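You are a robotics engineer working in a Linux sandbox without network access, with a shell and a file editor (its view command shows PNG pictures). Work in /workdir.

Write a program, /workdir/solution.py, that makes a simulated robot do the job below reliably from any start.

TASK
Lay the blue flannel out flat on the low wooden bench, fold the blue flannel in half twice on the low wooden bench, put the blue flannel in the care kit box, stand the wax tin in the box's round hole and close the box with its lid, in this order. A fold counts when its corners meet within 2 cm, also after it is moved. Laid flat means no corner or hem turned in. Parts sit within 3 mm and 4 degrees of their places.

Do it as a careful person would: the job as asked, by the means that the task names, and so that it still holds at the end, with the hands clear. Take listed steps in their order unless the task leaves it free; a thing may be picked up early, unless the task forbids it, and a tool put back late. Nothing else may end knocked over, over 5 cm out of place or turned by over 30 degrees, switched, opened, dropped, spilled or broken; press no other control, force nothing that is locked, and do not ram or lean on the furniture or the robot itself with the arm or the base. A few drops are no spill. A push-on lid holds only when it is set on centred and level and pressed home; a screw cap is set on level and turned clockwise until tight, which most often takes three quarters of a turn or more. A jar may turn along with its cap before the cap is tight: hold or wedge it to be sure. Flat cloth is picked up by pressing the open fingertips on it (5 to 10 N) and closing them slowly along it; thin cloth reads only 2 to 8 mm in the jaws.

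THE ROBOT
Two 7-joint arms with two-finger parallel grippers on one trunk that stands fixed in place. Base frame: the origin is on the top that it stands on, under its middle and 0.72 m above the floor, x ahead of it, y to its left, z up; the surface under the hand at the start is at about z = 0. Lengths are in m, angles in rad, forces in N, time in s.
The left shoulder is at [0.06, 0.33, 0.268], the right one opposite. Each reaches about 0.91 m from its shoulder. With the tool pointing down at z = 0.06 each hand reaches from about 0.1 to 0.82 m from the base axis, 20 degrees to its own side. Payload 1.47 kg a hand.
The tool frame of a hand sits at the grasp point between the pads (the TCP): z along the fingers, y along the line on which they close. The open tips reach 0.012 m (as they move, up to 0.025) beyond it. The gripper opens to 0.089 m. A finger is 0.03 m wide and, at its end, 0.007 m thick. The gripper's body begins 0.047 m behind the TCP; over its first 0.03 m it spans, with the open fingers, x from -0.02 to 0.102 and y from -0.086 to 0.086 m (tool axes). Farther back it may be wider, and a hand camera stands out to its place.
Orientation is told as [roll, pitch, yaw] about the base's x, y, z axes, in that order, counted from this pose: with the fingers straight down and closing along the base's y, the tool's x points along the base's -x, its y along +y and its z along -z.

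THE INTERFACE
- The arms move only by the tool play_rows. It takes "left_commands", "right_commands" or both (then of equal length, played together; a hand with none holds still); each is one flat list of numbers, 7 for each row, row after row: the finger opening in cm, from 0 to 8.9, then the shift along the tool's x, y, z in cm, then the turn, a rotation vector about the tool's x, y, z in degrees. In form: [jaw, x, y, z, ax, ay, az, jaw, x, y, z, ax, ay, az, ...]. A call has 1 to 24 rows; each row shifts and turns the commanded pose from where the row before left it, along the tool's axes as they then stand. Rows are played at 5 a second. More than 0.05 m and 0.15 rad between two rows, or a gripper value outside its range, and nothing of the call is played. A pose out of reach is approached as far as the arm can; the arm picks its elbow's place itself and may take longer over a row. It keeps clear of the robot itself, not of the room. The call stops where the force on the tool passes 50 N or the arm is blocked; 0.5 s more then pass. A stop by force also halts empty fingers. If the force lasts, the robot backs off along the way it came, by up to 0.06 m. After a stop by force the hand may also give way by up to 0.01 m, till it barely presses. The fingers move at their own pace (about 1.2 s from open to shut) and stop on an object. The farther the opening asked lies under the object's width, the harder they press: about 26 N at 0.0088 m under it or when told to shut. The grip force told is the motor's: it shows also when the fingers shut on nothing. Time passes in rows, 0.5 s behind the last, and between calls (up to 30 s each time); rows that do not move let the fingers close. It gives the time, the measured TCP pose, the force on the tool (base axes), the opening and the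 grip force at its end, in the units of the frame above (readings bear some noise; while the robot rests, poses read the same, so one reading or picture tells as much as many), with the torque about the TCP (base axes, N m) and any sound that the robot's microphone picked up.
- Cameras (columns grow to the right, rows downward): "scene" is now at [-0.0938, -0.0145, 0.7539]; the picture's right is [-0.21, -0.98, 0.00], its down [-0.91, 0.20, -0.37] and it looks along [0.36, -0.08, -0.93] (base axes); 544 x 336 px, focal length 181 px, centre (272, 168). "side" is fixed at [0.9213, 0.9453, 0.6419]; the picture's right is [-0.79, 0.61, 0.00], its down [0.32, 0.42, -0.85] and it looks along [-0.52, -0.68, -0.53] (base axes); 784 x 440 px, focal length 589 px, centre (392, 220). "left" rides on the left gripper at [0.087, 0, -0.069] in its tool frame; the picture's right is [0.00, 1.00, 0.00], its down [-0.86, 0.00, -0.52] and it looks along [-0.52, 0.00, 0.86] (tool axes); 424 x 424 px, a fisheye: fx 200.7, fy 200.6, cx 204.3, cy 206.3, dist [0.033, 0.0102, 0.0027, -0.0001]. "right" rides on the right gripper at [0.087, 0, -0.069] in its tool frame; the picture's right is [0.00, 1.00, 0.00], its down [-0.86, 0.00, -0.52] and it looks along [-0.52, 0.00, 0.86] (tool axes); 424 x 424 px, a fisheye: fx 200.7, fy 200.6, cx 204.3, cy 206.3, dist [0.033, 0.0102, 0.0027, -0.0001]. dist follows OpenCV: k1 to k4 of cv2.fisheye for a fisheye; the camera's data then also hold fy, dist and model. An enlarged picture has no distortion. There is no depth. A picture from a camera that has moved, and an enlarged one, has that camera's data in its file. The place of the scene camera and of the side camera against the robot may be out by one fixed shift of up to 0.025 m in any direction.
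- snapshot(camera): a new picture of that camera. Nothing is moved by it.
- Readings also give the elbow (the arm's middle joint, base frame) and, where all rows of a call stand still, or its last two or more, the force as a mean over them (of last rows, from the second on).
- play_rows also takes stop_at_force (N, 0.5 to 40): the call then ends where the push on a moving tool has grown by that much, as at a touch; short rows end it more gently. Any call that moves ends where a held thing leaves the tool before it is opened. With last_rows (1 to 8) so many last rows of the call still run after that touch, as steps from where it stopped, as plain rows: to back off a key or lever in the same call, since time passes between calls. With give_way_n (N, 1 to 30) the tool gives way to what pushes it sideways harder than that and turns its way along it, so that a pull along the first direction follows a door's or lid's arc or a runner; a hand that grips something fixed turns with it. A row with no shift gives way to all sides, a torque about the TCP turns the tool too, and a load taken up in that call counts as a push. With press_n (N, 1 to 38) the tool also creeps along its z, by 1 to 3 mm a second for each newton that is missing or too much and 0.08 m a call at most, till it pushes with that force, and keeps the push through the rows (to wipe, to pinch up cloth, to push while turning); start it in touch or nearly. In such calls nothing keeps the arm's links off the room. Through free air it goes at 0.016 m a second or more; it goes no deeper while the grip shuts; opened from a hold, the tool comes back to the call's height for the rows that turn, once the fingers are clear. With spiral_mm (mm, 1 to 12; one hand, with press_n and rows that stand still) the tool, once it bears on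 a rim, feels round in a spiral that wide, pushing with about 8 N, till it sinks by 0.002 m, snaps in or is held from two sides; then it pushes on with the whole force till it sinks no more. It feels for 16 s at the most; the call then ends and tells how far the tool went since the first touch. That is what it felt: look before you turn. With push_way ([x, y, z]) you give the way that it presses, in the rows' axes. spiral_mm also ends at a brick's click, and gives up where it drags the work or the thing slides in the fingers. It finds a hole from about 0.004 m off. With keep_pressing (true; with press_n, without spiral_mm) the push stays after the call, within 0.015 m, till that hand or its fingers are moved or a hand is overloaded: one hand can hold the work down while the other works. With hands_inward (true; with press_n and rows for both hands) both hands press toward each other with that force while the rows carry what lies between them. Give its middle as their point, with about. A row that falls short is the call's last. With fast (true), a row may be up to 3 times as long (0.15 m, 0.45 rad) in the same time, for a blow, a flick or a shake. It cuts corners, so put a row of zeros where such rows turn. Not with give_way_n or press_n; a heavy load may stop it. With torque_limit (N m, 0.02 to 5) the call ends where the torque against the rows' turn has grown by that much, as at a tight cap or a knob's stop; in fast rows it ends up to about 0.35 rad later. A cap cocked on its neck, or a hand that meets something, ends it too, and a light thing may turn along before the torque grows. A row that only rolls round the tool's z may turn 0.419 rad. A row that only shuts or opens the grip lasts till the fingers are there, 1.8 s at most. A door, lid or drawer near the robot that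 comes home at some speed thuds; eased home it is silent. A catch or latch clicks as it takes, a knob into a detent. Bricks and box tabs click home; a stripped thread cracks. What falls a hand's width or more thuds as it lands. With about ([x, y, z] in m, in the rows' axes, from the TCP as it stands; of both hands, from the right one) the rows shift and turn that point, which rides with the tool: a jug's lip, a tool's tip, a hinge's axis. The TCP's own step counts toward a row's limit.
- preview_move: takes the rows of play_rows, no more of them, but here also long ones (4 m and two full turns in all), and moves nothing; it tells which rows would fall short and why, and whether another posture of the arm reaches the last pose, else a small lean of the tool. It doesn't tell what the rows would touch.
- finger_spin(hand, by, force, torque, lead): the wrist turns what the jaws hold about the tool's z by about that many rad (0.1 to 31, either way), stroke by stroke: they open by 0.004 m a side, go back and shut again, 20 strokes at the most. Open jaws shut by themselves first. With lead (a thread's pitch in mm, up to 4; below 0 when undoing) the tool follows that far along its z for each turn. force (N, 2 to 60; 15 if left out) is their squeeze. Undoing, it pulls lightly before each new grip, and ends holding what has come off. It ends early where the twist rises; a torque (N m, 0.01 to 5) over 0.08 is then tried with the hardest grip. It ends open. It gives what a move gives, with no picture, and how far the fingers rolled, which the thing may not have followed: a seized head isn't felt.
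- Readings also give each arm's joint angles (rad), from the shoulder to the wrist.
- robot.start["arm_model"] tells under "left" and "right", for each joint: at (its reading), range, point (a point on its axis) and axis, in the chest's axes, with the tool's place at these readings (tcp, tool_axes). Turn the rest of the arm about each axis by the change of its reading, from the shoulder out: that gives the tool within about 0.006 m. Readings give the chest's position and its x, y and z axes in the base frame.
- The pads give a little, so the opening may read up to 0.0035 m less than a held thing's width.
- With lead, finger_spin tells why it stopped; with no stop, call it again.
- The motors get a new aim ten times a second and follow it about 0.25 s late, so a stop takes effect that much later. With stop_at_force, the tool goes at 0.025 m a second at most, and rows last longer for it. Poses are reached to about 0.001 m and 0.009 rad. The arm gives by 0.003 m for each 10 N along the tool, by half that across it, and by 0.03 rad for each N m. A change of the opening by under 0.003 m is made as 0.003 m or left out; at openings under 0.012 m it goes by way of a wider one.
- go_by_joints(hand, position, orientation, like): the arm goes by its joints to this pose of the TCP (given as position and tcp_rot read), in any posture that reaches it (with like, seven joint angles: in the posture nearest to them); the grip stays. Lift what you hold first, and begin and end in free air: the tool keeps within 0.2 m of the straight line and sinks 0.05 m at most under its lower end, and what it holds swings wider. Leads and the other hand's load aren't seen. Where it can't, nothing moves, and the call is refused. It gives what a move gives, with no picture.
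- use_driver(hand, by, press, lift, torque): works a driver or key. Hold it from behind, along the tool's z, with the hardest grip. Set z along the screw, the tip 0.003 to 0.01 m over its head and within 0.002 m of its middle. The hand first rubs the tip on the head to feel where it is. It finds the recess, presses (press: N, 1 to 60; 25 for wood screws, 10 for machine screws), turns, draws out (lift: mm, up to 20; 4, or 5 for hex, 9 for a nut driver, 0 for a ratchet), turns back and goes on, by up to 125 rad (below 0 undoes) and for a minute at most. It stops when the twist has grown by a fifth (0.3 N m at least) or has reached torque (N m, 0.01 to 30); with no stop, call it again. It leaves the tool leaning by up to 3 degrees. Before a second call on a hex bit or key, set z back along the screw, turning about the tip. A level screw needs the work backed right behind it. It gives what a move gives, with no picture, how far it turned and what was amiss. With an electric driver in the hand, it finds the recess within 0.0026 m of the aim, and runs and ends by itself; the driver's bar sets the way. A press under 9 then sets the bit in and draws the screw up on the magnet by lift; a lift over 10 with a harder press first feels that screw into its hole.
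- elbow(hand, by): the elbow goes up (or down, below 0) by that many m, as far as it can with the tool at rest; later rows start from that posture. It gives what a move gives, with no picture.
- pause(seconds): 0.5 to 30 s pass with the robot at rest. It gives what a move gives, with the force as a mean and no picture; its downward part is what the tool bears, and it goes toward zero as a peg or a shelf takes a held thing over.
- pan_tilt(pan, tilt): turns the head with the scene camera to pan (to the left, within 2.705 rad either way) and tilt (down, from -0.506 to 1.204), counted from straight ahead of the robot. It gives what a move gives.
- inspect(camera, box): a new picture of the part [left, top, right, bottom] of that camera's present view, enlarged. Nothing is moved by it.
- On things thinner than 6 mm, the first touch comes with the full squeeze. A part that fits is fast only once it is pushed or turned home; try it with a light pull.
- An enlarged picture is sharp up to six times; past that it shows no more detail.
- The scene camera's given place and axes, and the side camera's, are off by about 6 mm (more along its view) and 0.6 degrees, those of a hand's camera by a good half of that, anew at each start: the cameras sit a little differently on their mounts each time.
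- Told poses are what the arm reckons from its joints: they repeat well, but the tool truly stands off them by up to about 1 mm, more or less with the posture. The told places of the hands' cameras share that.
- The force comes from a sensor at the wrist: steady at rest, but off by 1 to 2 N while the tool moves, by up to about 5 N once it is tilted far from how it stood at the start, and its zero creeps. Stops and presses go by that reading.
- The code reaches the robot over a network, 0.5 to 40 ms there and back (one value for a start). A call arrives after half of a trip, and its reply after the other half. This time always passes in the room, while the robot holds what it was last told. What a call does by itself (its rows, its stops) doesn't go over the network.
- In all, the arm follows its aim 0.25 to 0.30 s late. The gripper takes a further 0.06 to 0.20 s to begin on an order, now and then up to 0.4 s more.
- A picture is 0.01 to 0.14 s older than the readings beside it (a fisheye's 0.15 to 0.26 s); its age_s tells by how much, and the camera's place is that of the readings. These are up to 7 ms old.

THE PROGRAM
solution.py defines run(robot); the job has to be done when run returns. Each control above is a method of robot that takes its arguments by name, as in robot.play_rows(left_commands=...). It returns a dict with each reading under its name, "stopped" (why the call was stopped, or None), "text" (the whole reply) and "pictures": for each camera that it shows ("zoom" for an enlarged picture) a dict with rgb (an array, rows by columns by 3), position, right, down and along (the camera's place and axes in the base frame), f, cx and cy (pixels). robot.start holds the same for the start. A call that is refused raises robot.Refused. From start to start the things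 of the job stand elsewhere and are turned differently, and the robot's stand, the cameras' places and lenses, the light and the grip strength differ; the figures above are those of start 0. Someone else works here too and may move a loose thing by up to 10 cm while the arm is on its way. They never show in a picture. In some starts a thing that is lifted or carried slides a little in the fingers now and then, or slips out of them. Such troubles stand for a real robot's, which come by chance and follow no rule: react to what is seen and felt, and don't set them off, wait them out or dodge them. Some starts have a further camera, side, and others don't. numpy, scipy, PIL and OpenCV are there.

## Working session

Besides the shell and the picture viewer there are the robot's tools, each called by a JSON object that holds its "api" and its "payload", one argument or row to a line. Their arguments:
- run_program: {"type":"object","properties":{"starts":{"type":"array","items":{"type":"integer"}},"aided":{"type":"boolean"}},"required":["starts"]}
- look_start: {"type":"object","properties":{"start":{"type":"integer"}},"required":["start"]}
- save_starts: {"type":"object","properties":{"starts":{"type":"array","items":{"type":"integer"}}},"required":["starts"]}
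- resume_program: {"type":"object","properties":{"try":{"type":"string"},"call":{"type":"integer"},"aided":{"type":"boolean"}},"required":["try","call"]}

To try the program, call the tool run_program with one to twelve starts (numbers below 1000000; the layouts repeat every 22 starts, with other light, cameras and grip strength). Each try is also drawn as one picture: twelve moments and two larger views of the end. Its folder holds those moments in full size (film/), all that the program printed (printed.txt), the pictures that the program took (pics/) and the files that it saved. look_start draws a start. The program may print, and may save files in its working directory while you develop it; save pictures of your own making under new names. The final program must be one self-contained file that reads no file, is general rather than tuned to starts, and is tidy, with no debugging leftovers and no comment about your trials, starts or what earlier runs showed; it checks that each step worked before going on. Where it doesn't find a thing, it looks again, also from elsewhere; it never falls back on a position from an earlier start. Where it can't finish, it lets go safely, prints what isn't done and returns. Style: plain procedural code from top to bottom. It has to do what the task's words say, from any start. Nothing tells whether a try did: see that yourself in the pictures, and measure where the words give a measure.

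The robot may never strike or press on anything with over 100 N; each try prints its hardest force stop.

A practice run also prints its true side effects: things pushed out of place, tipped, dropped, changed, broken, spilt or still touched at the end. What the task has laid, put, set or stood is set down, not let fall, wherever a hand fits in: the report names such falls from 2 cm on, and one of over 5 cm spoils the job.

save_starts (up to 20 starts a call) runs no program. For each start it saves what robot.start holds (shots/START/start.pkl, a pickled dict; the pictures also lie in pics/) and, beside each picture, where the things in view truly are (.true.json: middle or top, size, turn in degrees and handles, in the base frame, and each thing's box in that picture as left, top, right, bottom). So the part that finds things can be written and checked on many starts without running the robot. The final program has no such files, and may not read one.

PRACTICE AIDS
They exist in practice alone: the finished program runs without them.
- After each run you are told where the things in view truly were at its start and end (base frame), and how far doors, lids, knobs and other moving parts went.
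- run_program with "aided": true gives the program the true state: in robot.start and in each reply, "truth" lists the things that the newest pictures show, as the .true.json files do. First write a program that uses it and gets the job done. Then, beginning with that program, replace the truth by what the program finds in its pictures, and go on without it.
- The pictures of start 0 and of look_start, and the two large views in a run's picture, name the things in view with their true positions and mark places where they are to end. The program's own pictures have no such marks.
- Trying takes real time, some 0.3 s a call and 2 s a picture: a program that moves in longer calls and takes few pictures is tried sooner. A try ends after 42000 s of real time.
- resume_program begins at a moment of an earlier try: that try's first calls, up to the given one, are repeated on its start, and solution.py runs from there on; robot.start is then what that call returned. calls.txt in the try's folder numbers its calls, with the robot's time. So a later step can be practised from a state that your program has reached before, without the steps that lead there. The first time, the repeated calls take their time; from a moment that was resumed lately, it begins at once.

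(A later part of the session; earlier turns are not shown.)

```bash
cd /workdir && sed -n 1,360p src/clothact.py
```

```text
# ---------------------------------------------------------------- gripping the flannel

def come_down(grips):
    """From above onto the flannel, ready to stop at anything hard."""
    must(move({hand: changed(grip, z=0.05) for hand, grip in grips.items()}, jaw_step=0.02))
    if move(grips, step=0.01, stop_at_force=12):
        must(move(grips, step=0.005, stop_at_force=12))


def wait_for_grip(hands):
    for _ in range(2):
        if min(ROBOT[hand + "_grasp_force"] for hand in hands) < 15:
            call("pause", seconds=0.6)
    note_bite(hands)


def squeeze(tracks, press):
    """Presses the open fingertips on the cloth and shuts them along it."""
    if play({hand: track[:1] * 2 + track for hand, track in tracks.items()}, press_n=press):
        play({hand: [changed(measured(hand), jaw=min(p[6], width(hand))) for p in track] for hand, track in tracks.items()}, press_n=press)
    wait_for_grip(tracks)


def with_opening(p, jaw):
    """The pose with another opening and the fingertips as high as before: wide open, the fingers reach less far."""
    return np.r_[p[:3] + tool_axes(p)[:, 2] * np.interp(jaw, (0.04, 0.06, 0.075, OPEN), (0, 0.004, 0.008, 0.013)), p[3:6], jaw]


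def levelled(grips):
    """Presses the open fingertips on the cloth; returns the grips rolled so that both fingers of each hand bear alike."""
    come_down({hand: with_opening(grip, grip[6]) for hand, grip in grips.items()})
    free = {hand: np.array(ROBOT[hand + "_torque"]) for hand in grips}
    for _ in range(2):
        play({hand: [with_opening(grip, grip[6])] * 4 for hand, grip in grips.items()}, press_n=7)
        twist = {hand: (ROBOT[hand + "_torque"] - free[hand])[:2] @ heading(grip[3]) for hand, grip in grips.items()}
        log("twist", twist)
        grips = {hand: tipped(grip, -left_of(heading(grip[3])), 0.04 * twist[hand]) for hand, grip in grips.items()}
    return grips


def shutting(grip):
    return [with_opening(grip, jaw) for jaw in (*np.linspace(grip[6], 0.013, 4), 0)]


def gather(grips, press=7):
    """Pushes the flannel up into a ridge between the fingertips."""
    squeeze({hand: shutting(grip) for hand, grip in levelled(grips).items()}, press)


def skim(grips, most):
    """Gathers the top of the flannel alone, with no more push than it takes. A hand that gets too little tries again a
    little farther in, one that gets too much tries clear of the ridge that it has made."""
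    for thickest in (most, most, most, 0.012):
        STAT.append("skim")
        gather(grips, 4.5)
        ways = {hand: left_of(heading(grip[3])) for hand, grip in grips.items()}
        grips = {hand: changed(grip, xy=grip[:2] + ways[hand] * np.copysign(0.023 if width(hand) > most else 0.005, ways[hand] @ (AT["flannel"] - grip[:2])))
                 for hand, grip in grips.items() if not 0.00195 < width(hand) < thickest}
        if not grips:
            return
        let_go(grips, 0.035)
    raise Trouble("the fingers caught nothing")


def scoop(hand, grip, inward):
    """One finger pushes the edge of the layers up against the other, which holds them down and gives way a little, so that
    the top layer doesn't bunch."""
    jaws = np.r_[np.arange(grip[6], 0.0125, -0.005), 0, 0]
    shares = np.minimum((grip[6] - jaws) / (grip[6] - 0.007), 1)
    come_down({hand: grip})
    squeeze({hand: [changed(grip, xy=grip[:2] + inward * share * (grip[6] + 0.007) / 2, jaw=jaw) for jaw, share in zip(jaws, shares)]}, 8)


def let_go(hands, opening=0.04, press=3):
    """Opens the fingers while they press, which flattens what they held, and draws the hands up."""
    jaws = [0, 0, 0, *np.linspace(0.0133, opening, round(opening / 0.013))]
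    play({hand: [with_opening(measured(hand), jaw) for jaw in jaws] for hand in hands}, press_n=press)
    up = {hand: [changed(measured(hand), z=0.035, jaw=opening), leaned(hand, changed(measured(hand), z=0.1, jaw=opening, toward=(0, 0)))] for hand in hands}
    if move(up, step=[0.015, 0.04]):
        must(move(up, step=[0.015, 0.04]))


def free_hands():
    """Sets down whatever the hands hold, opens them and raises them, away from the other arm's shoulder."""
    for hand in sorted(HANDS, key=lambda hand: np.linalg.norm(measured(hand)[:2] - SHOULDER[other(hand)])):
        if holds(hand) and not holds(other(hand)):
            move({hand: changed(measured(hand), z=0.007)}, step=0.02, stop_at_force=5)
        if JAW[hand] == 0:
            move({hand: changed(measured(hand), jaw=width(hand) + 0.025)}, rest=2)
        p = measured(hand)
        out = p[:2] - SHOULDER[other(hand)]
        if p[2] < 0.09 or np.linalg.norm(out) < 0.22:
            clear = changed(p, xy=p[:2] + unit(out) * max(0.26 - np.linalg.norm(out), 0), z=max(p[2], 0.12), toward=(0, 0))
            move({hand: leaned(hand, clear)}, step=0.02, stop_at_force=20)


# ---------------------------------------------------------------- laying the flannel flat
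# A corner has its point, its two hems, and a side: which of them leads to the corner that the other hand takes.

def carried(p, pivot, to, turn):
    """A pose after the flannel has been turned about the pivot and brought with it to another place."""
    return np.r_[to + spun(p[:2] - pivot, turn), p[2], p[3] + turn, spun(p[4:6], turn), p[6]]


def carried_corner(corner, to):
    """A gripped corner as it lies when the hand has gone on to another pose."""
    grip, turn = corner["grip"], to[3] - corner["grip"][3]
    return dict(corner, grip=to, point=to[:2] + spun(corner["point"] - grip[:2], turn), hems=spun(corner["hems"], turn))


def with_grip(corner, misses):
    """The corner with a grip across a hem, short of the tip, the outer finger just off the cloth and the inner one clear of
    folds. After a miss it is the other hem, after more the bite is wider."""
    side, wider = corner["side"], 0.01 * min(misses // 2, 2)
    side ^= int(corner["runs"][1 - side] < min(40, corner["runs"][side])) ^ misses % 2
    hem = corner["hems"][side]
    return dict(corner, grip=pose(corner["point"] + 0.021 * hem + (0.015 + wider / 2) * left_of(hem) * (1 - 2 * side), 0.007, angle_of(hem), 0.04 + wider))


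def dragged(hand, corner, anchor):
    """The hand's pose when it has dragged a gripped corner away from the anchor."""
    end = drag_end(hand, anchor, corner["grip"][:2])
    return pose(end, 0.02, corner["grip"][3] + wrap(angle_of(anchor - end) - angle_of(corner["hems"].sum(0))), 0)


def spread_plan(corners, first, held):
    """The paths of both hands till the flannel lies at the work place, or None. The first hand brings its corner to held
    before the other takes its own."""
    trailing = 1 - 2 * corners["right"]["side"]
    centre, along = work_place(trailing)
    back = trailing * left_of(along)
    line = centre - back * (SIDE / 2 - 0.012)
    taken = {**corners, first: carried_corner(corners[first], held)}
    across = unit(taken["left"]["grip"][:2] - taken["right"]["grip"][:2])
    half, paths = (SIDE - sum((corner["grip"][:2] - corner["point"]) @ corner["hems"][corner["side"]] for corner in taken.values())) / 2, {}
    for hand, sign in zip(HANDS, (1, -1)):
        grip, hem = taken[hand]["grip"], taken[hand]["hems"][taken[hand]["side"]]
        yaw = grip[3] + wrap(angle_of(-sign * across) - angle_of(hem)) + wrap(angle_of(along) - angle_of(across))
        taking = [corners[hand]["grip"], held, held] if hand == first else [changed(grip, z=ABSENT), changed(grip, z=0.1), grip]
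        paths[hand] = taking + [changed(grip, xy=grip[:2] - 0.008 * sign * across, z=0.12, jaw=0),
                                pose(line + 0.36 * back + (half - 0.024) * sign * along, 0.275, yaw, 0), pose(line + half * sign * along, 0.01, yaw, 0)]
    paths = best_turns(paths)
    return paths and {"paths": paths, "centre": centre, "along": along, "back": back, "line": line,
                      "halves": half + np.array([-0.029, -0.02, -0.013, -0.008, -0.004, -0.001, 0.002, 0.0045, 0.007])}


def tease(corners):
    """Presses shut fingertips on the very tips of corners and draws them out of the heap, clear of its pleats."""
    paths = {}
    for hand, corner in corners.items():
        out, straighter = -unit(corner["hems"].sum(0)), int(np.argmax(corner["runs"]))
        way = spun(-corner["hems"][straighter], 0.8 - 1.6 * straighter)
        choices = [free_stretch(hand, corner["point"] - 0.005 * out, spun(way, turn), 0.07 - 0.02 * abs(turn), -5, 0.015) for turn in (0, 0.4, -0.4, 0.8, -0.8, 1.2, -1.2)]
        paths[hand] = max(choices, key=lambda path: np.linalg.norm(path[2] - path[1]) if path else -1)
        STAT.append("tease %s%s(%d,%d):%.0f" % (hand[0], corner_name(corner["point"]), *corner["runs"], 1000 * np.linalg.norm(paths[hand][2] - paths[hand][1]) if paths[hand] else -1))
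    if len(paths) > 1 and all(paths.values()):
        before, after = (np.linalg.norm((paths["left"][k] - paths["right"][k])[:2]) for k in (1, 2))
        share = np.clip((0.272 - before) / max(after - before, 0.001), 0.4, 1)
        STAT.append("share%.2f" % share)
        paths = {hand: [*path[:2], path[1] + share * (path[2] - path[1])] for hand, path in paths.items()}
    if not stroke(paths, 5) and len(paths) > 1:
        STAT.append("singly")
        for hand, path in paths.items():
            stroke({hand: path}, 5)


def take_corner(hand, corner, misses):
    """Tells whether the fingers got a sound bite. They don't shut on more than one layer: that would tangle the flannel."""
    grip = leaned(hand, corner["grip"])
    travel({hand: leaned(hand, changed(grip, z=0.1))})
    come_down({hand: grip})
    play({hand: [grip] * 4}, press_n=7)
    STAT.append("(%d,%d)z%.1f" % (*corner["runs"], 1000 * measured(hand)[2]))
    if measured(hand)[2] > 0.0015 + 0.0005 * misses:
        must(move({hand: leaned(hand, changed(grip, z=0.1, toward=(0, 0)))}))
        tease({hand: corner})
        return False
    squeeze({hand: list(np.linspace(changed(grip, z=measured(hand)[2]), changed(grip, z=measured(hand)[2], jaw=0), 5))}, 7)
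    if 0.0017 < width(hand) < 0.012:
        return True
    let_go([hand], grip[6])
    return False


def first_corner(view, misses):
    """Chooses two neighbouring corners. Returns the hand that takes the surer one, the corners, the plan, and whether the
    second has to be looked for again once the first has been pulled."""
    found, outline = corners_around("left", view["outline"])
    lid_gaps = point_gaps(outline, footprint("lid"))
    under_lid = lid_gaps.min() < 0.012
    for doubt, a, b in neighbours(found, outline)[:8]:
        for corners in sorted(({"left": a, "right": b}, {"left": b, "right": a}), key=lambda c: -pair_room(c["left"]["point"], c["right"]["point"])):
            corners = {hand: with_grip(corner, misses) for hand, corner in corners.items()}
            room = {hand: min(finger_room(corner["grip"]) - 0.002, reach_room(hand, corner["grip"][:2], 0.02) + 0.01) for hand, corner in corners.items()}
            first = min(HANDS, key=lambda hand: corners[hand]["doubt"] + 100 * (room[hand] < 0) + 3.5 * (hand == "right")
                        + 8 * (under_lid and np.linalg.norm(corners[hand]["point"] - outline[lid_gaps.argmin()]) < 0.12))
            if room[first] < 0 or corners[first]["doubt"] > 4.5:
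                continue
            grip, away = corners[first]["grip"], corners[first]["grip"][:2] - corners[other(first)]["grip"][:2]
            if not under_lid and room[other(first)] > 0 and doubt < 6.5 and pair_room(corners["left"]["point"], corners["right"]["point"]) > -0.06:
                for pull in np.maximum(np.array([0.14, 0.18, 0.21, 0.24]) - np.linalg.norm(away), 0):
                    held = changed(grip, xy=grip[:2] + unit(away) * pull, z=0.012, jaw=0)
                    plan = finger_room(held) > 0 and spread_plan(corners, first, held)
                    if plan:
                        note_pair(corners, first, held)
                        return first, corners, plan, pull > 0.045
            tail = lid_gaps.argmin() if under_lid else np.linalg.norm(outline - grip[:2], axis=1).argmax()
            held = dragged(first, corners[first], outline[tail])
            moved = carried_corner(corners[first], held)
            hem = unit(moved["hems"].sum(0) + moved["hems"][moved["side"]])
            corners[other(first)] = with_grip({"point": moved["point"] + 0.28 * hem, "hems": np.array([-hem, -hem]), "runs": (0, 0), "side": 1 - moved["side"]}, 0)
            plan = spread_plan(corners, first, held)
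            log("pair", doubt, first, corners, held, bool(plan))
            if plan:
                note_pair(corners, first, held)
                return first, corners, plan, True
    raise Trouble("no corner can be taken")


def second_corner(first, corner, near, misses):
    """Looks with the free hand for the neighbour of the corner that the first hand holds."""
    hand, choices = other(first), []
    for found, side in product(corners_around(hand, rectangle(near, 0, (0.21, 0.21)))[0], (0, 1)):
        chord = corner["point"] - found["point"]
        misfit = max(np.linalg.norm(chord) - 0.305, 0) * 200 + max(0.23 - np.linalg.norm(chord), 0) * 20 + 2.5 * (1 - found["hems"][side] @ unit(chord))
        choices.append((found["doubt"] + misfit + 10 * min(np.linalg.norm(found["point"] - near), 0.1) + (side == corner["side"]), dict(found, side=side)))
    for (doubt, found), more in product(sorted(choices, key=lambda choice: choice[0]), (0, 1)):
        if doubt < 8 and np.linalg.norm(corner["point"] - found["point"]) > 0.12:
            corners = {first: dict(corner, side=1 - found["side"]), hand: with_grip(found, misses + more)}
            plan = finger_room(corners[hand]["grip"]) > 0.002 and reach_room(hand, corners[hand]["grip"][:2], 0.02) > -0.01 and spread_plan(corners, first, corner["grip"])
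            log("second", doubt, corners[hand], bool(plan))
            if plan:
                note_pair(corners, first, corner["grip"])
                return corners, plan
    raise Trouble("no second corner can be taken")


def trail(hand, end):
    """Lays what hangs from one hand out in a line, from above the anchor to the end."""
    must(move({hand: [leaned(hand, changed(end, xy=hanging_anchor(hand), z=0.3)), end]}, step=0.035))
    AT["flannel"] = (hanging_anchor(hand) + end[:2]) / 2


def hanging_anchor(hand):
    return work_place(-1)[0] + np.array([0.04, -0.17] if hand == "left" else [0.0, 0.19])


def pull_taut(plan):
    """Moves the raised hands apart till the hem between them pulls; returns half their distance."""
    tops, along = {hand: path[4] for hand, path in plan["paths"].items()}, plan["along"]
    middle, pulls = (tops["left"][:2] + tops["right"][:2]) / 2, []
    for half in plan["halves"]:
        must(move({hand: leaned(hand, changed(tops[hand], xy=middle + sign * along * half)) for hand, sign in zip(HANDS, (1, -1))}))
        pulls.append((np.array(ROBOT["right_wrist_force"]) - ROBOT["left_wrist_force"])[:2] @ along / 2)
        if pulls[-1] > min(pulls[0], 0.3) + 0.6:
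            break
    log("span", 2 * half, np.round(pulls, 2))
    STAT.append("span%.0f" % (2000 * half))
    return half - 0.002 * (pulls[-1] > 2)


def lay_out(plan):
    """Lifts the flannel by the two corners held and lays it down, its lower hem grazing the bench so that it trails."""
    paths, along, back = plan["paths"], plan["along"], plan["back"]
    must(move({hand: leaned(hand, path[3]) for hand, path in paths.items()}, step=0.025))
    if not all(map(holds, HANDS)):
        raise Trouble("a corner slipped out of the fingers")
    half = pull_taut(plan)
    must(move({hand: [leaned(hand, changed(paths[hand][5], xy=plan["line"] + back * behind + sign * along * half, z=z))
                      for behind, z in plan.get("descent", ((0.22, 0.237), (0.03, 0.022), (0, 0.007)))] for hand, sign in zip(HANDS, (1, -1))}, step=0.03))
    let_go(HANDS)
    AT.update({"flannel": plan["centre"], "hem": -back, "creases": plan.get("creases", []), "times laid": AT["times laid"] + 1})


def spread(view, misses, teased):
    """Takes the flannel by two neighbouring corners and lays it out; tells what came of it. Where one slips, the other is kept."""
    first, corners, plan, look_again = first_corner(view, misses)
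    pleated = {hand: corner for hand, corner in corners.items() if "doubt" in corner and min(corner["runs"]) < (52, 32, 0)[min(teased, 2)]}
    if pleated and view["area"] < 0.9 * SIDE**2:
        tease(pleated)
        return "teased"
    path = plan["paths"][first]
    corner, near = dict(corners[first], grip=path[0]), corners[other(first)]["point"]
    if not take_corner(first, corner, misses):
        return "missed"
    misses = 0
    must(move({first: [leaned(first, changed(p, z=0.012 + 0.018 * look_again, jaw=0)) for p in path[:2]] + [leaned(first, path[1])]}, step=0.025))
    for _ in range(4):
        if look_again:
            corners, plan = second_corner(first, carried_corner(corner, measured(first)), near, misses)
        hand, look_again, corner = other(first), True, dict(corner, side=corners[first]["side"])
        corners = {first: corner, hand: dict(corners[hand], grip=plan["paths"][hand][2])}
        near = corners[hand]["point"]
        if not take_corner(hand, corners[hand], misses):
            misses += 1
            continue
        try:
            lay_out(plan)
            return "spread"
        except Trouble:
            STAT.append("slip")
            if holds("left") == holds("right"):
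                raise
        first = "left" if holds("left") else "right"
        corner = corners[first]
        move({other(first): leaned(other(first), changed(measured(other(first)), z=max(measured(other(first))[2], 0.12), jaw=0.04))})
        travel({})
        end = dragged(first, carried_corner(corner, measured(first)), hanging_anchor(first))
        end[3] = within_turn(first, end[:2], end[3])
        trail(first, end)
        near = end[:2] + 0.26 * unit(hanging_anchor(first) - end[:2])
    raise Trouble("the flannel would not spread")


def peel_plan(view, out):
    """Two places on the flannel along the side that faces out, and the hands' paths from there to the work place; or None."""
    spots, reach = view["points"][cv2.distanceTransform(view["mask"], cv2.DIST_L2, 3) > 24][::3, :2], view["outline"] @ out
    bared = 2 * np.clip(np.ptp(reach) - 0.15, 0, 0.014) * (len(AT["creases"]) == 1)
    spots = spots[spots @ out < reach.max() - 0.024 - bared]
    if not len(spots):
        return None
    ends = np.array([spots[(spots @ (out + 0.7 * sign * left_of(out))).argmax()] for sign in (1, -1)])
    ends = max(ends, ends[::-1], key=lambda ends: pair_room(*ends))
    across, half = unit(ends[0] - ends[1]), np.linalg.norm(ends[0] - ends[1]) / 2
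    if not 0.04 < half < 0.135:
        return None
    trailing = -np.sign(left_of(across) @ out)
    centre, along = work_place(trailing)
    back, turn = trailing * left_of(along), wrap(angle_of(along) - angle_of(across))
    line, lean = centre - back * (SIDE / 2 - 0.03), np.clip(10 * (0.075 - half), 0, 0.25)
    for askew in sorted(product((0, 1.1, -1.1), repeat=2), key=np.linalg.norm):
        paths = {}
        for hand, end, sign, by in zip(HANDS, ends, (1, -1), askew):
            yaw = angle_of(-sign * across) + by
            grip = leaned(hand, pose(end, 0.005, yaw, 0.035, -lean * heading(yaw)))
            top, down = (leaned(hand, pose(line + behind * back + half * sign * along, z, yaw + turn, 0, -lean * heading(yaw + turn)))
                         for behind, z in ((0.36, 0.34), (0, 0.01)))
            paths[hand] = [changed(grip, z=0.1), grip, grip, leaned(hand, changed(grip, z=0.16, jaw=0)), top, down]
        paths = all(finger_room(path[1]) > 0.002 and reach_room(hand, path[1][:2], 0.04) > 0 for hand, path in paths.items()) and best_turns(paths)
        if paths:
            STAT.append("askew%.1f/%.1f" % askew)
            return {"paths": paths, "centre": centre, "along": along, "back": back, "line": line, "halves": np.arange(half - 0.002, 0.137, 0.006),
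                    "creases": [spun(way, turn) for way in AT["creases"] if way @ out > -0.7], "descent": ((0.24, 0.27), (0.01, 0.04), (-0.008, 0.025), (0, 0.007))}
    return None


def peel(view):
    """Lifts the flannel by two places of its top layer, so that its folds fall open, and lays it out. It is taken at the
    side opposite its last crease, else at its longest. Tells whether the hands had room to."""
    sides = np.roll(frame_of(view), -1, 0) - frame_of(view)
    outs = np.array([-left_of(unit(side)) for side in sides])
    for k in np.argsort(outs @ (AT["creases"][-1] + AT["creases"][0] / 2) if AT["creases"] else -np.linalg.norm(sides, axis=1)):
        plan = peel_plan(view, outs[k])
        if plan:
            STAT.append("peel%.0f/%.0f" % (np.degrees(angle_of(outs[k])), 2000 * plan["halves"][0] + 4))
            travel({hand: path[0] for hand, path in plan["paths"].items()})
            skim({hand: path[1] for hand, path in plan["paths"].items()}, 0.0052 if len(AT["creases"]) == 2 else 0.0033)
            lay_out(plan)
            return True
```

```bash
cd /workdir && sed -n 360,704p src/clothact.py
```

```text
            return True
    return False


def drag_out(view):
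    """Lifts the flannel with the left hand, wherever there is room to take it, and lays it down in a line."""
    depth = cv2.distanceTransform(view["mask"], cv2.DIST_L2, 3)
    spots = view["points"][depth > min(28, 0.7 * depth.max())][::7, :2]
    gaps = np.array([point_gaps(spots, thing) for thing in things()])
    gaps[0] = np.abs(gaps[0] + WALL / 2)
    room = np.minimum(gaps.min(0) - 0.035, 0.75 - np.linalg.norm(spots - SHOULDER["left"], axis=1))
    free_corner, AT["creases"] = view["centre"] - 0.04 * sum(AT["creases"]), []
    spot = spots[(np.linalg.norm(spots - view["centre"], axis=1) + 5 * (spots - view["centre"]) @ (free_corner - view["centre"]) + 10 * np.minimum(room, 0)).argmax()]
    grip = best_turn("left", leaned("left", pose(spot, 0.01, angle_of(np.subtract(*frame_of(view)[:2])), 0.035)))
    travel({"left": changed(grip, z=0.1)})
    skim({"left": grip}, 0.0033)
    must(move({"left": leaned("left", changed(grip, z=0.2, jaw=0))}, step=0.03))
    anchor = hanging_anchor("left")
    end = drag_end("left", anchor, anchor)
    yaw = within_turn("left", end, grip[3])
    must(move({"left": leaned("left", pose((anchor + end) / 2, 0.41, yaw, 0))}, rest=4))
    trail("left", pose(end, 0.008, yaw, 0))
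    let_go(["left"])


def stroke(paths, press):
    """Glides shut fingertips over the flannel, which lays over what stands up, then presses and draws them on. Tells
    whether they had room to."""
    paths = all(paths.values()) and (best_turns(paths) if len(paths) > 1 else {hand: best_turn(hand, path) for hand, path in paths.items()})
    if not paths:
        return False
    travel({hand: leaned(hand, changed(path[0], z=0.08)) for hand, path in paths.items()})
    come_down({hand: path[0] for hand, path in paths.items()})
    must(move({hand: path[1] for hand, path in paths.items()}, step=0.008))
    rows = max(7, int(np.linalg.norm([path[2] - path[1] for path in paths.values()], axis=1).max() / 0.007))
    play({hand: [path[1]] * 3 + list(np.linspace(path[1], path[2], rows)) for hand, path in paths.items()}, press_n=press)
    must(move({hand: [changed(measured(hand), z=0.04), leaned(hand, changed(measured(hand), z=0.1, jaw=0.04))] for hand in paths}))
    return True


def free_stretch(hand, start, way, length, lead=0, height=0.007):
    """Where a stroke comes down to a height, lead millimetres along its way, and the ends of as much of it as there is
    room for; or None."""
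    stops = [leaned(hand, pose(start + 0.001 * k * way, 0.005, angle_of(way) + np.pi / 2, 0)) for k in range(min(lead, 0), round(1000 * length) + 1)]
    stops = stops[:np.cumprod([finger_room(p) > 0.002 and reach_room(hand, p[:2], 0.06) > 0 for p in stops]).sum()]
    return stops and [changed(stops[:max(lead, 0) + 1][-1], z=height), stops[:max(-lead, 0) + 1][-1], stops[-1]]


def smooth(view, done):
    """Strokes the two corners of a hem outward; done holds the ways that the stroked hems faced. First comes the hem that
    the hands held, which stands up in a ridge and is pushed over inward before it is drawn out, then the shortest hem,
    then the opposite one."""
    corners, kind = corners_of(view), (0, 1, 2, 1)[len(done)]
    lengths, outward = side_lengths(corners), np.array([-left_of(unit(side)) for side in np.roll(corners, -1, 0) - corners])
    for k in np.argsort(lengths if kind == 1 else outward @ (done[-1] if kind else -AT["hem"])):
        ends, paths = max(corners[[[k, (k + 1) % 4], [(k + 1) % 4, k]]], key=lambda ends: pair_room(*ends)), {}
        for hand, (end, far) in zip(HANDS, (ends, ends[::-1])):
            diagonal, apart = unit(end - corners.mean(0)), unit(end - far)
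            if kind:
                paths[hand] = free_stretch(hand, end - 0.012 * diagonal, unit(diagonal + 0.75 * apart), 0.028 + 0.6 * (SIDE - lengths[k]), -30)
            else:
                paths[hand] = free_stretch(hand, end - 0.016 * apart - 0.015 * outward[k], unit(outward[k] + 0.2 * apart),
                                           0.024 + SIDE - min(lengths[k - 1], lengths[k - 3]), 12, 0.017)
        if stroke(paths, 4):
            STAT.append("hem%d %.0f " % (kind, 1000 * lengths[k]) + "/".join("%s%s:%.0f" % (h[0], corner_name(e), 1000 * np.linalg.norm(paths[h][2][:2] - paths[h][1][:2])) for h, e in zip(HANDS, ends)))
            return done.append(outward[k])
    raise Trouble("no hem can be stroked")


def skew(view):
    """By how much the diagonal from the first corner is longer than the other."""
    corners = corners_of(view)
    return np.linalg.norm(corners[0] - corners[2]) - np.linalg.norm(corners[1] - corners[3])


def diagonal_turn(view):
    """The direction of the diagonal from the first corner as a doubled angle, so that the other diagonal has the opposite one."""
    corners = corners_of(view)
    return heading(2 * angle_of(corners[0] - corners[2]))


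def square_up(view, excess):
    """Stretches the diagonal that is too short: cloth gives on the bias, and the corners of a skewed square don't meet in a fold."""
    corners, k, pull = corners_of(view), int(excess > 0), abs(excess) / 3.1 + 0.0035
    for inset in (0.045, 0.065, 0.085):
        for ends in sorted(corners[[[k, k + 2], [k + 2, k]]], key=lambda ends: -pair_room(*ends)):
            ways = [unit(end - corners.mean(0)) for end in ends]
            if stroke({hand: free_stretch(hand, end - inset * way, way, pull) for hand, end, way in zip(HANDS, ends, ways)}, 5):
                STAT.append("diag %s%s in%.0f pull%.1f" % (corner_name(ends[0]), corner_name(ends[1]), 1000 * inset, 1000 * pull))
                return
    raise Trouble("the flannel can't be pulled square")


# ---------------------------------------------------------------- folding the flannel

def tipped(p, way, angle):
    """The pose with the wrist tipped along way about the fingertips."""
    return pose_of(p[:3], Rot.from_rotvec(np.r_[left_of(way) * angle, 0]).as_matrix() @ tool_axes(p), p[3], p[6])


def leave_crease(hands, way, ahead, rise, opening):
    """Opens the fingers backward and draws the hands away forward, so that the crease lies down."""
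    paths = {}
    for hand in hands:
        p = changed(measured(hand), jaw=0.016)
        closing = tool_axes(p)[:, 1]
        p[:3] -= 0.004 * closing * np.sign(closing[:2] @ way)
        away = changed(p, xy=p[:2] + ahead * way, z=p[2] + rise, jaw=opening)
        paths[hand] = [p, away, leaned(hand, changed(away, z=0.1, toward=(0, 0)))]
    must(move({hand: path[0] for hand, path in paths.items()}, rest=2))
    must(move({hand: path[1:] for hand, path in paths.items()}, step=[0.008, 0.03]))


def fold_plan(grips, low, tip, outlook):
    """The hands' paths for a fold: they take the flannel on the line of the fold, lift it till both halves hang, and lay
    them down together, tipped forward. The half that faces along the way comes to lie underneath."""
    hang = (SIDE - grips["left"][6]) / 2
    landing = ((hang + 0.08, hang + 0.029, 0), (hang - 0.01, hang - 0.015, 0.3 * tip), (0.02 + 0.5 * low, low + 0.011, tip), (0.5 * low - 0.005, low, tip))
    middle, way, turn = landing_place(grips, landing, outlook)
    pivot, crease, paths = (grips["left"][:2] + grips["right"][:2]) / 2, middle + crease_ahead(grips) * way, {}
    share = next((share for share in (1, 0.8, 0.6, 0.4, 0.2) if all(
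        within_reach(hand, tipped(carried(grip, pivot, crease + 0.035 * way, turn), way, share * tip)) for hand, grip in grips.items())), 0)
    STAT.append("way%.0f turn%.0f tip%.2f" % (np.degrees(angle_of(way)), np.degrees(turn), share * tip))
    for hand, grip in grips.items():
        down = [tipped(changed(carried(grip, pivot, crease - behind * way, turn), z=z, jaw=0), way, share * angle) for behind, z, angle in landing]
        top = changed(grip, z=down[0][2], jaw=0)
        paths[hand] = np.array([grip, top, carried(top, pivot, (pivot + crease - landing[0][0] * way) / 2, turn / 2)] + down)
    paths = best_turns(paths)
    if paths is None:
        raise Trouble("the hands have no room to fold")
    log("fold paths", paths, way_gap(paths["left"], paths["right"]))
    return {"paths": paths, "pivot": pivot, "middle": middle, "way": way, "turn": turn}


def fold(plan, take, creases):
    """creases: the ways that the creases face which the flannel has already."""
    paths = plan["paths"]
    travel({hand: changed(path[0], z=0.1) for hand, path in paths.items()})
    take({hand: path[0] for hand, path in paths.items()})
    for hand, path in paths.items():
        inward = unit(plan["pivot"] - path[0, :2])
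        path[:, :2] += spun(inward * ((measured(hand) - path[0])[:2] @ inward - 0.0005), path[:, 3] - path[0, 3])
    AT["flannel"], AT["creases"] = plan["middle"], [spun(known, plan["turn"]) for known in creases] + [plan["way"]]
    must(move({hand: path[1:4] for hand, path in paths.items()}, step=0.025, rest=2))
    note_bite(paths)
    must(move({hand: path[4:] for hand, path in paths.items()}, step=0.02))
    low = paths["left"][-1, 2]
    leave_crease(HANDS, plan["way"], 0.031 + 0.5 * low, 0.017 - low, 0.036)


def take_single(grips):
    gather(grips)
    note_gather(grips)
    if not all(0.0015 < width(hand) < 0.006 and measured(hand)[2] < 0.0032 for hand in HANDS):
        let_go(HANDS, grips["left"][6], 7)
        raise Trouble("the fingers got a poor bite")


def take_double(grips, hem_hand):
    """Gathers both layers. At the hems the lower one would stay behind, so the hand there draws the upper one in a little
    and is rolled outward, till the edges of its fingertips bear on both."""
    crease_hand, inward = other(hem_hand), heading(grips[hem_hand][3])
    for least in (0.0033, 0.0033, 0.0026):
        level = levelled({**grips, hem_hand: changed(grips[hem_hand], xy=grips[hem_hand][:2] - 0.01 * inward, z=0.008, toward=(0, 0))})
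        start, holding = (changed(level[hand], z=measured(hand)[2]) for hand in (hem_hand, crease_hand))
        slid = changed(start, xy=grips[hem_hand][:2])
        play({hem_hand: [start] * 2 + list(np.linspace(start, slid, 6)), crease_hand: [holding] * 8}, press_n=3)
        rolled = changed(tipped(slid, -inward, 0.15), z=slid[2] + 0.00125)
        play({hem_hand: list(np.linspace(slid, rolled, 4)), crease_hand: [holding] * 4}, press_n=3)
        rolled, holding = changed(rolled, z=measured(hem_hand)[2] + 0.001), changed(holding, z=measured(crease_hand)[2] + 0.001)
        squeeze({hem_hand: shutting(rolled), crease_hand: shutting(holding)}, 8)
        note_gather(grips, hem_hand)
        if least < width(hem_hand) < 0.009 and 0.0018 < width(crease_hand) < 0.009:
            return
        let_go(HANDS, 0.045, 7)
    raise Trouble("the fingers got a poor bite")


def fold_first(view):
    """What a side lacks in length is curled up at the hem that the hands held, if they held only one, so its true middle lies
    toward that hem."""
    corners, held = corners_of(view), AT["hem"]
    sides = (np.roll(corners, -1, 0) - corners) / side_lengths(corners)[:, None]
    curled = np.clip(SIDE + 0.0015 - side_lengths(corners), 0, 0.008) * (sides @ held) * (AT["times laid"] == 1)
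    mids = (corners + np.roll(corners, -1, 0) + curled[:, None] * sides) / 2 - 0.001 * held
    k = max(range(4), key=lambda k: pair_room(mids[k], mids[k - 2]))
    along, grips = unit(mids[k] - mids[k - 2]), {}
    for hand, mid, sign in zip(HANDS, (mids[k], mids[k - 2]), (1, -1)):
        choices = [pose(mid - sign * inset * along, 0.007, angle_of(along), 0.045) for inset in (0.012, 0.02, 0.028, 0.036)]
        grips[hand] = max(choices, key=lambda grip: min(finger_room(grip), 0.006))
    plan = fold_plan(grips, 0.0095, 0.35, lambda middle, way, turn: before_second(middle, way) - 0.015 * (spun(way, -turn) @ held > 0.5))
    if spun(plan["way"], -plan["turn"]) @ held > 0.5: STAT.append("UNDER")
    fold(plan, take_single, [])


def edge_toward(view, out):
    """The middle of the side of the flannel that faces about this way, on its very edge, and the side's normal."""
    corners = corners_of(view)
    sides = np.roll(corners, -1, 0) - corners
    k = cross(out, sides / side_lengths(corners)[:, None]).argmax()
    mid, out = corners[k] + sides[k] / 2, -left_of(unit(sides[k]))
    d = view["outline"] - mid
    near = (np.abs(cross(out, d)) < 0.02) & (np.abs(d @ out) < 0.04)
    return mid + out * np.median(d[near] @ out), out


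def fold_second(view):
    crease, hem = (edge_toward(view, sign * AT["creases"][0])[0] for sign in (1, -1))
    middle, across = (crease + hem) / 2, unit(hem - crease)
    hem_hand = "left" if second_room(middle, across) > second_room(middle, -across) else "right"
    STAT.append("hem %s" % hem_hand[0])
    grips = {hem_hand: pose(hem - 0.02 * across, 0.012, angle_of(-across), 0.045, 0.15 * across),
             other(hem_hand): pose(crease + 0.017 * across, 0.012, angle_of(across), 0.045, -0.25 * across)}
    plan = fold_plan(grips, 0.0125, 0.55, lambda middle, way, turn: before_box(middle, way))
    fold(plan, lambda grips: take_double(grips, hem_hand), AT["creases"][:1])


def crease_point(view, aside):
    """A place on the last crease, so far beside its middle toward the hems; the way that the crease faces; and how far to the
    left of its middle that place is."""
    crease, out = edge_toward(view, AT["creases"][1])
    left = -np.sign(left_of(out) @ AT["creases"][0]) * aside
    return crease + left * left_of(out), out, left


def draw_stack(point, out, stops, way):
    """Takes the folded flannel by its last crease and draws it through stops (place and height) till the crease faces this way."""
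    grip, turn = pose(point - 0.011 * out, 0.01, angle_of(out) + np.pi / 2, 0.042, 0.07 * out), wrap(angle_of(way) - angle_of(out))
    held = changed(grip, xy=point - 0.027 * out, z=0.04, jaw=0, toward=(0, 0))
    path = best_turn("left", [grip, held] + [leaned("left", pose(xy, z, grip[3] + turn, 0)) for xy, z in stops])
    travel({"left": changed(path[0], z=0.1)})
    scoop("left", path[0], -out)
    note_side("scooped")
    must(move({"left": path[1]}, step=0.015, rest=2))
    note_side("lifted")
    if not holds("left"):
        raise Trouble("the fingers caught nothing")
    if width("left") > V["jam"]:
        raise Undone("the layers have bunched between the fingers")
    AT["flannel"], AT["creases"] = stops[-1][0] - 0.055 * way, [spun(known, turn) for known in AT["creases"]]
    must(move({"left": path[2:]}, step=0.02))
    leave_crease(["left"], way, 0.02, 0.025, 0.026)


def even_out(view):
    """Lifts the folded flannel by its last crease and draws it along the bench, so that the lowest layer trails out to its length."""
    point, out, _ = crease_point(view, V["even"])
    far = next((far for far in (0.12, 0.1, 0.085) if clearance(rectangle(point + far * out, angle_of(out), (0.04, 0.17))) > 0), 0.07)
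    STAT.append("even%.0f far%.0f" % (1000 * V["even"], 1000 * far))
    draw_stack(point, out, [(point + ahead * out, z) for ahead, z in ((-0.027, 0.08), (0, 0.075), (0.03, 0.04), (far - 0.02, 0.011))], out)


def into_box(view):
    """Draws the folded flannel low over the box's near wall onto the felt."""
    locate("box")
    (point, out, left), (felt, forward) = crease_point(view, V["box"]), way_into_box()
    stops = ((-0.17, 0.035), (-0.135, 0.07), (-0.07, 0.07), (0.01, 0.05), (0.055, 0.016))
    draw_stack(point, out, [(felt + left * left_of(forward) + ahead * forward, z) for ahead, z in stops], forward)


def felt_outline():
    return rectangle(way_into_box()[0], AT["box"][2], (0.2, 0.2))


def lies_in_box(view):
    return inside(felt_outline(), view["outline"]) > -0.003


def recover():
    """After a mishap: frees the hands and looks where the things now are."""
    free_hands()
    find_things(sweep(0))


def lay_flat():
    """Looks at the flannel and does the next thing that it needs, till it lies flat and square. Returns that view of it."""
    spreads = teased = misses = failures = pulls = 0
    stroked, grain, AT["hem"] = [], np.zeros(2), None
    while ROBOT["clock"] < PATIENCE:
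        try:
            view = see_flannel(0.39)
            cloth_stat(folds_shown(view), view)
            if view["area"] > 0.7 * SIDE**2:
                AT["creases"] = []
            grain = grain * bool(stroked) + skew(view) * diagonal_turn(view) * (pulls == 0)
            if stroked and folds_shown(view, 0.001 * len(stroked)) == 0:
                excess = skew(view) + 0.003 * np.sign(grain @ diagonal_turn(view))
                if abs(excess) < 0.003 + 0.001 * pulls or pulls == 3:
                    return view
                pulls += 1
                square_up(view, excess)
            elif AT["hem"] is not None and view["area"] > (0.8, 0.95, 0.968, 0.968, np.inf)[len(stroked)] * SIDE**2 and squarely(view) and failures < 2:
                smooth(view, stroked)
            elif AT["creases"] or failures > 1 or misses + teased > 4 or spreads > 3 or point_gaps(view["outline"], footprint("box")).min() < -0.02:
                spreads = teased = misses = failures = pulls = 0
                stroked = []
                if not peel(view):
                    STAT.append("drag out")
                    drag_out(view)
            else:
                stroked, pulls = [], 0
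                outcome, failures = spread(view, misses, teased), 0
                spreads, misses, teased = (spreads + 1, 0, 0) if outcome == "spread" else (spreads, misses + (outcome == "missed"), teased + 1)
        except MISHAPS as trouble:
            note_trouble(trouble)
            failures += 1
            recover()
    raise GivenUp("the flannel would not lie as it should")


def advance(step, view, before, after):
    """Does a step and returns the view of its result. It is repeated only while the flannel still lies as it did."""
    for _ in range(2):
        try:
            step(view)
        except MISHAPS as trouble:
            note_trouble(trouble)
            recover()
        view = see_flannel(0.33 if after == 1 else 0.26)
        stage = folds_shown(view)
        if stage == 2 and lies_in_box(view):
            stage = BOXED
        cloth_stat(stage, view)
        if after > 1 and len(AT["creases"]) == 2: stack_stat(view)
        if stage == after:
            return view
        if stage != before:
            break
    raise Undone("the flannel doesn't lie neatly")


def pack_flannel():
    """Lays the flannel flat, folds it twice and puts it in the box. Where a step leaves it untidy, it starts again."""
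    while True:
        try:
            view = lay_flat()
            view = advance(fold_first, view, 0, 1)
            view = advance(fold_second, view, 1, 2)
            view = advance(into_box, view, 2, BOXED)
            locate("box")
            if lies_in_box(view):
                return
        except (Undone, *MISHAPS) as trouble:
            note_trouble(trouble)
            free_hands()
```

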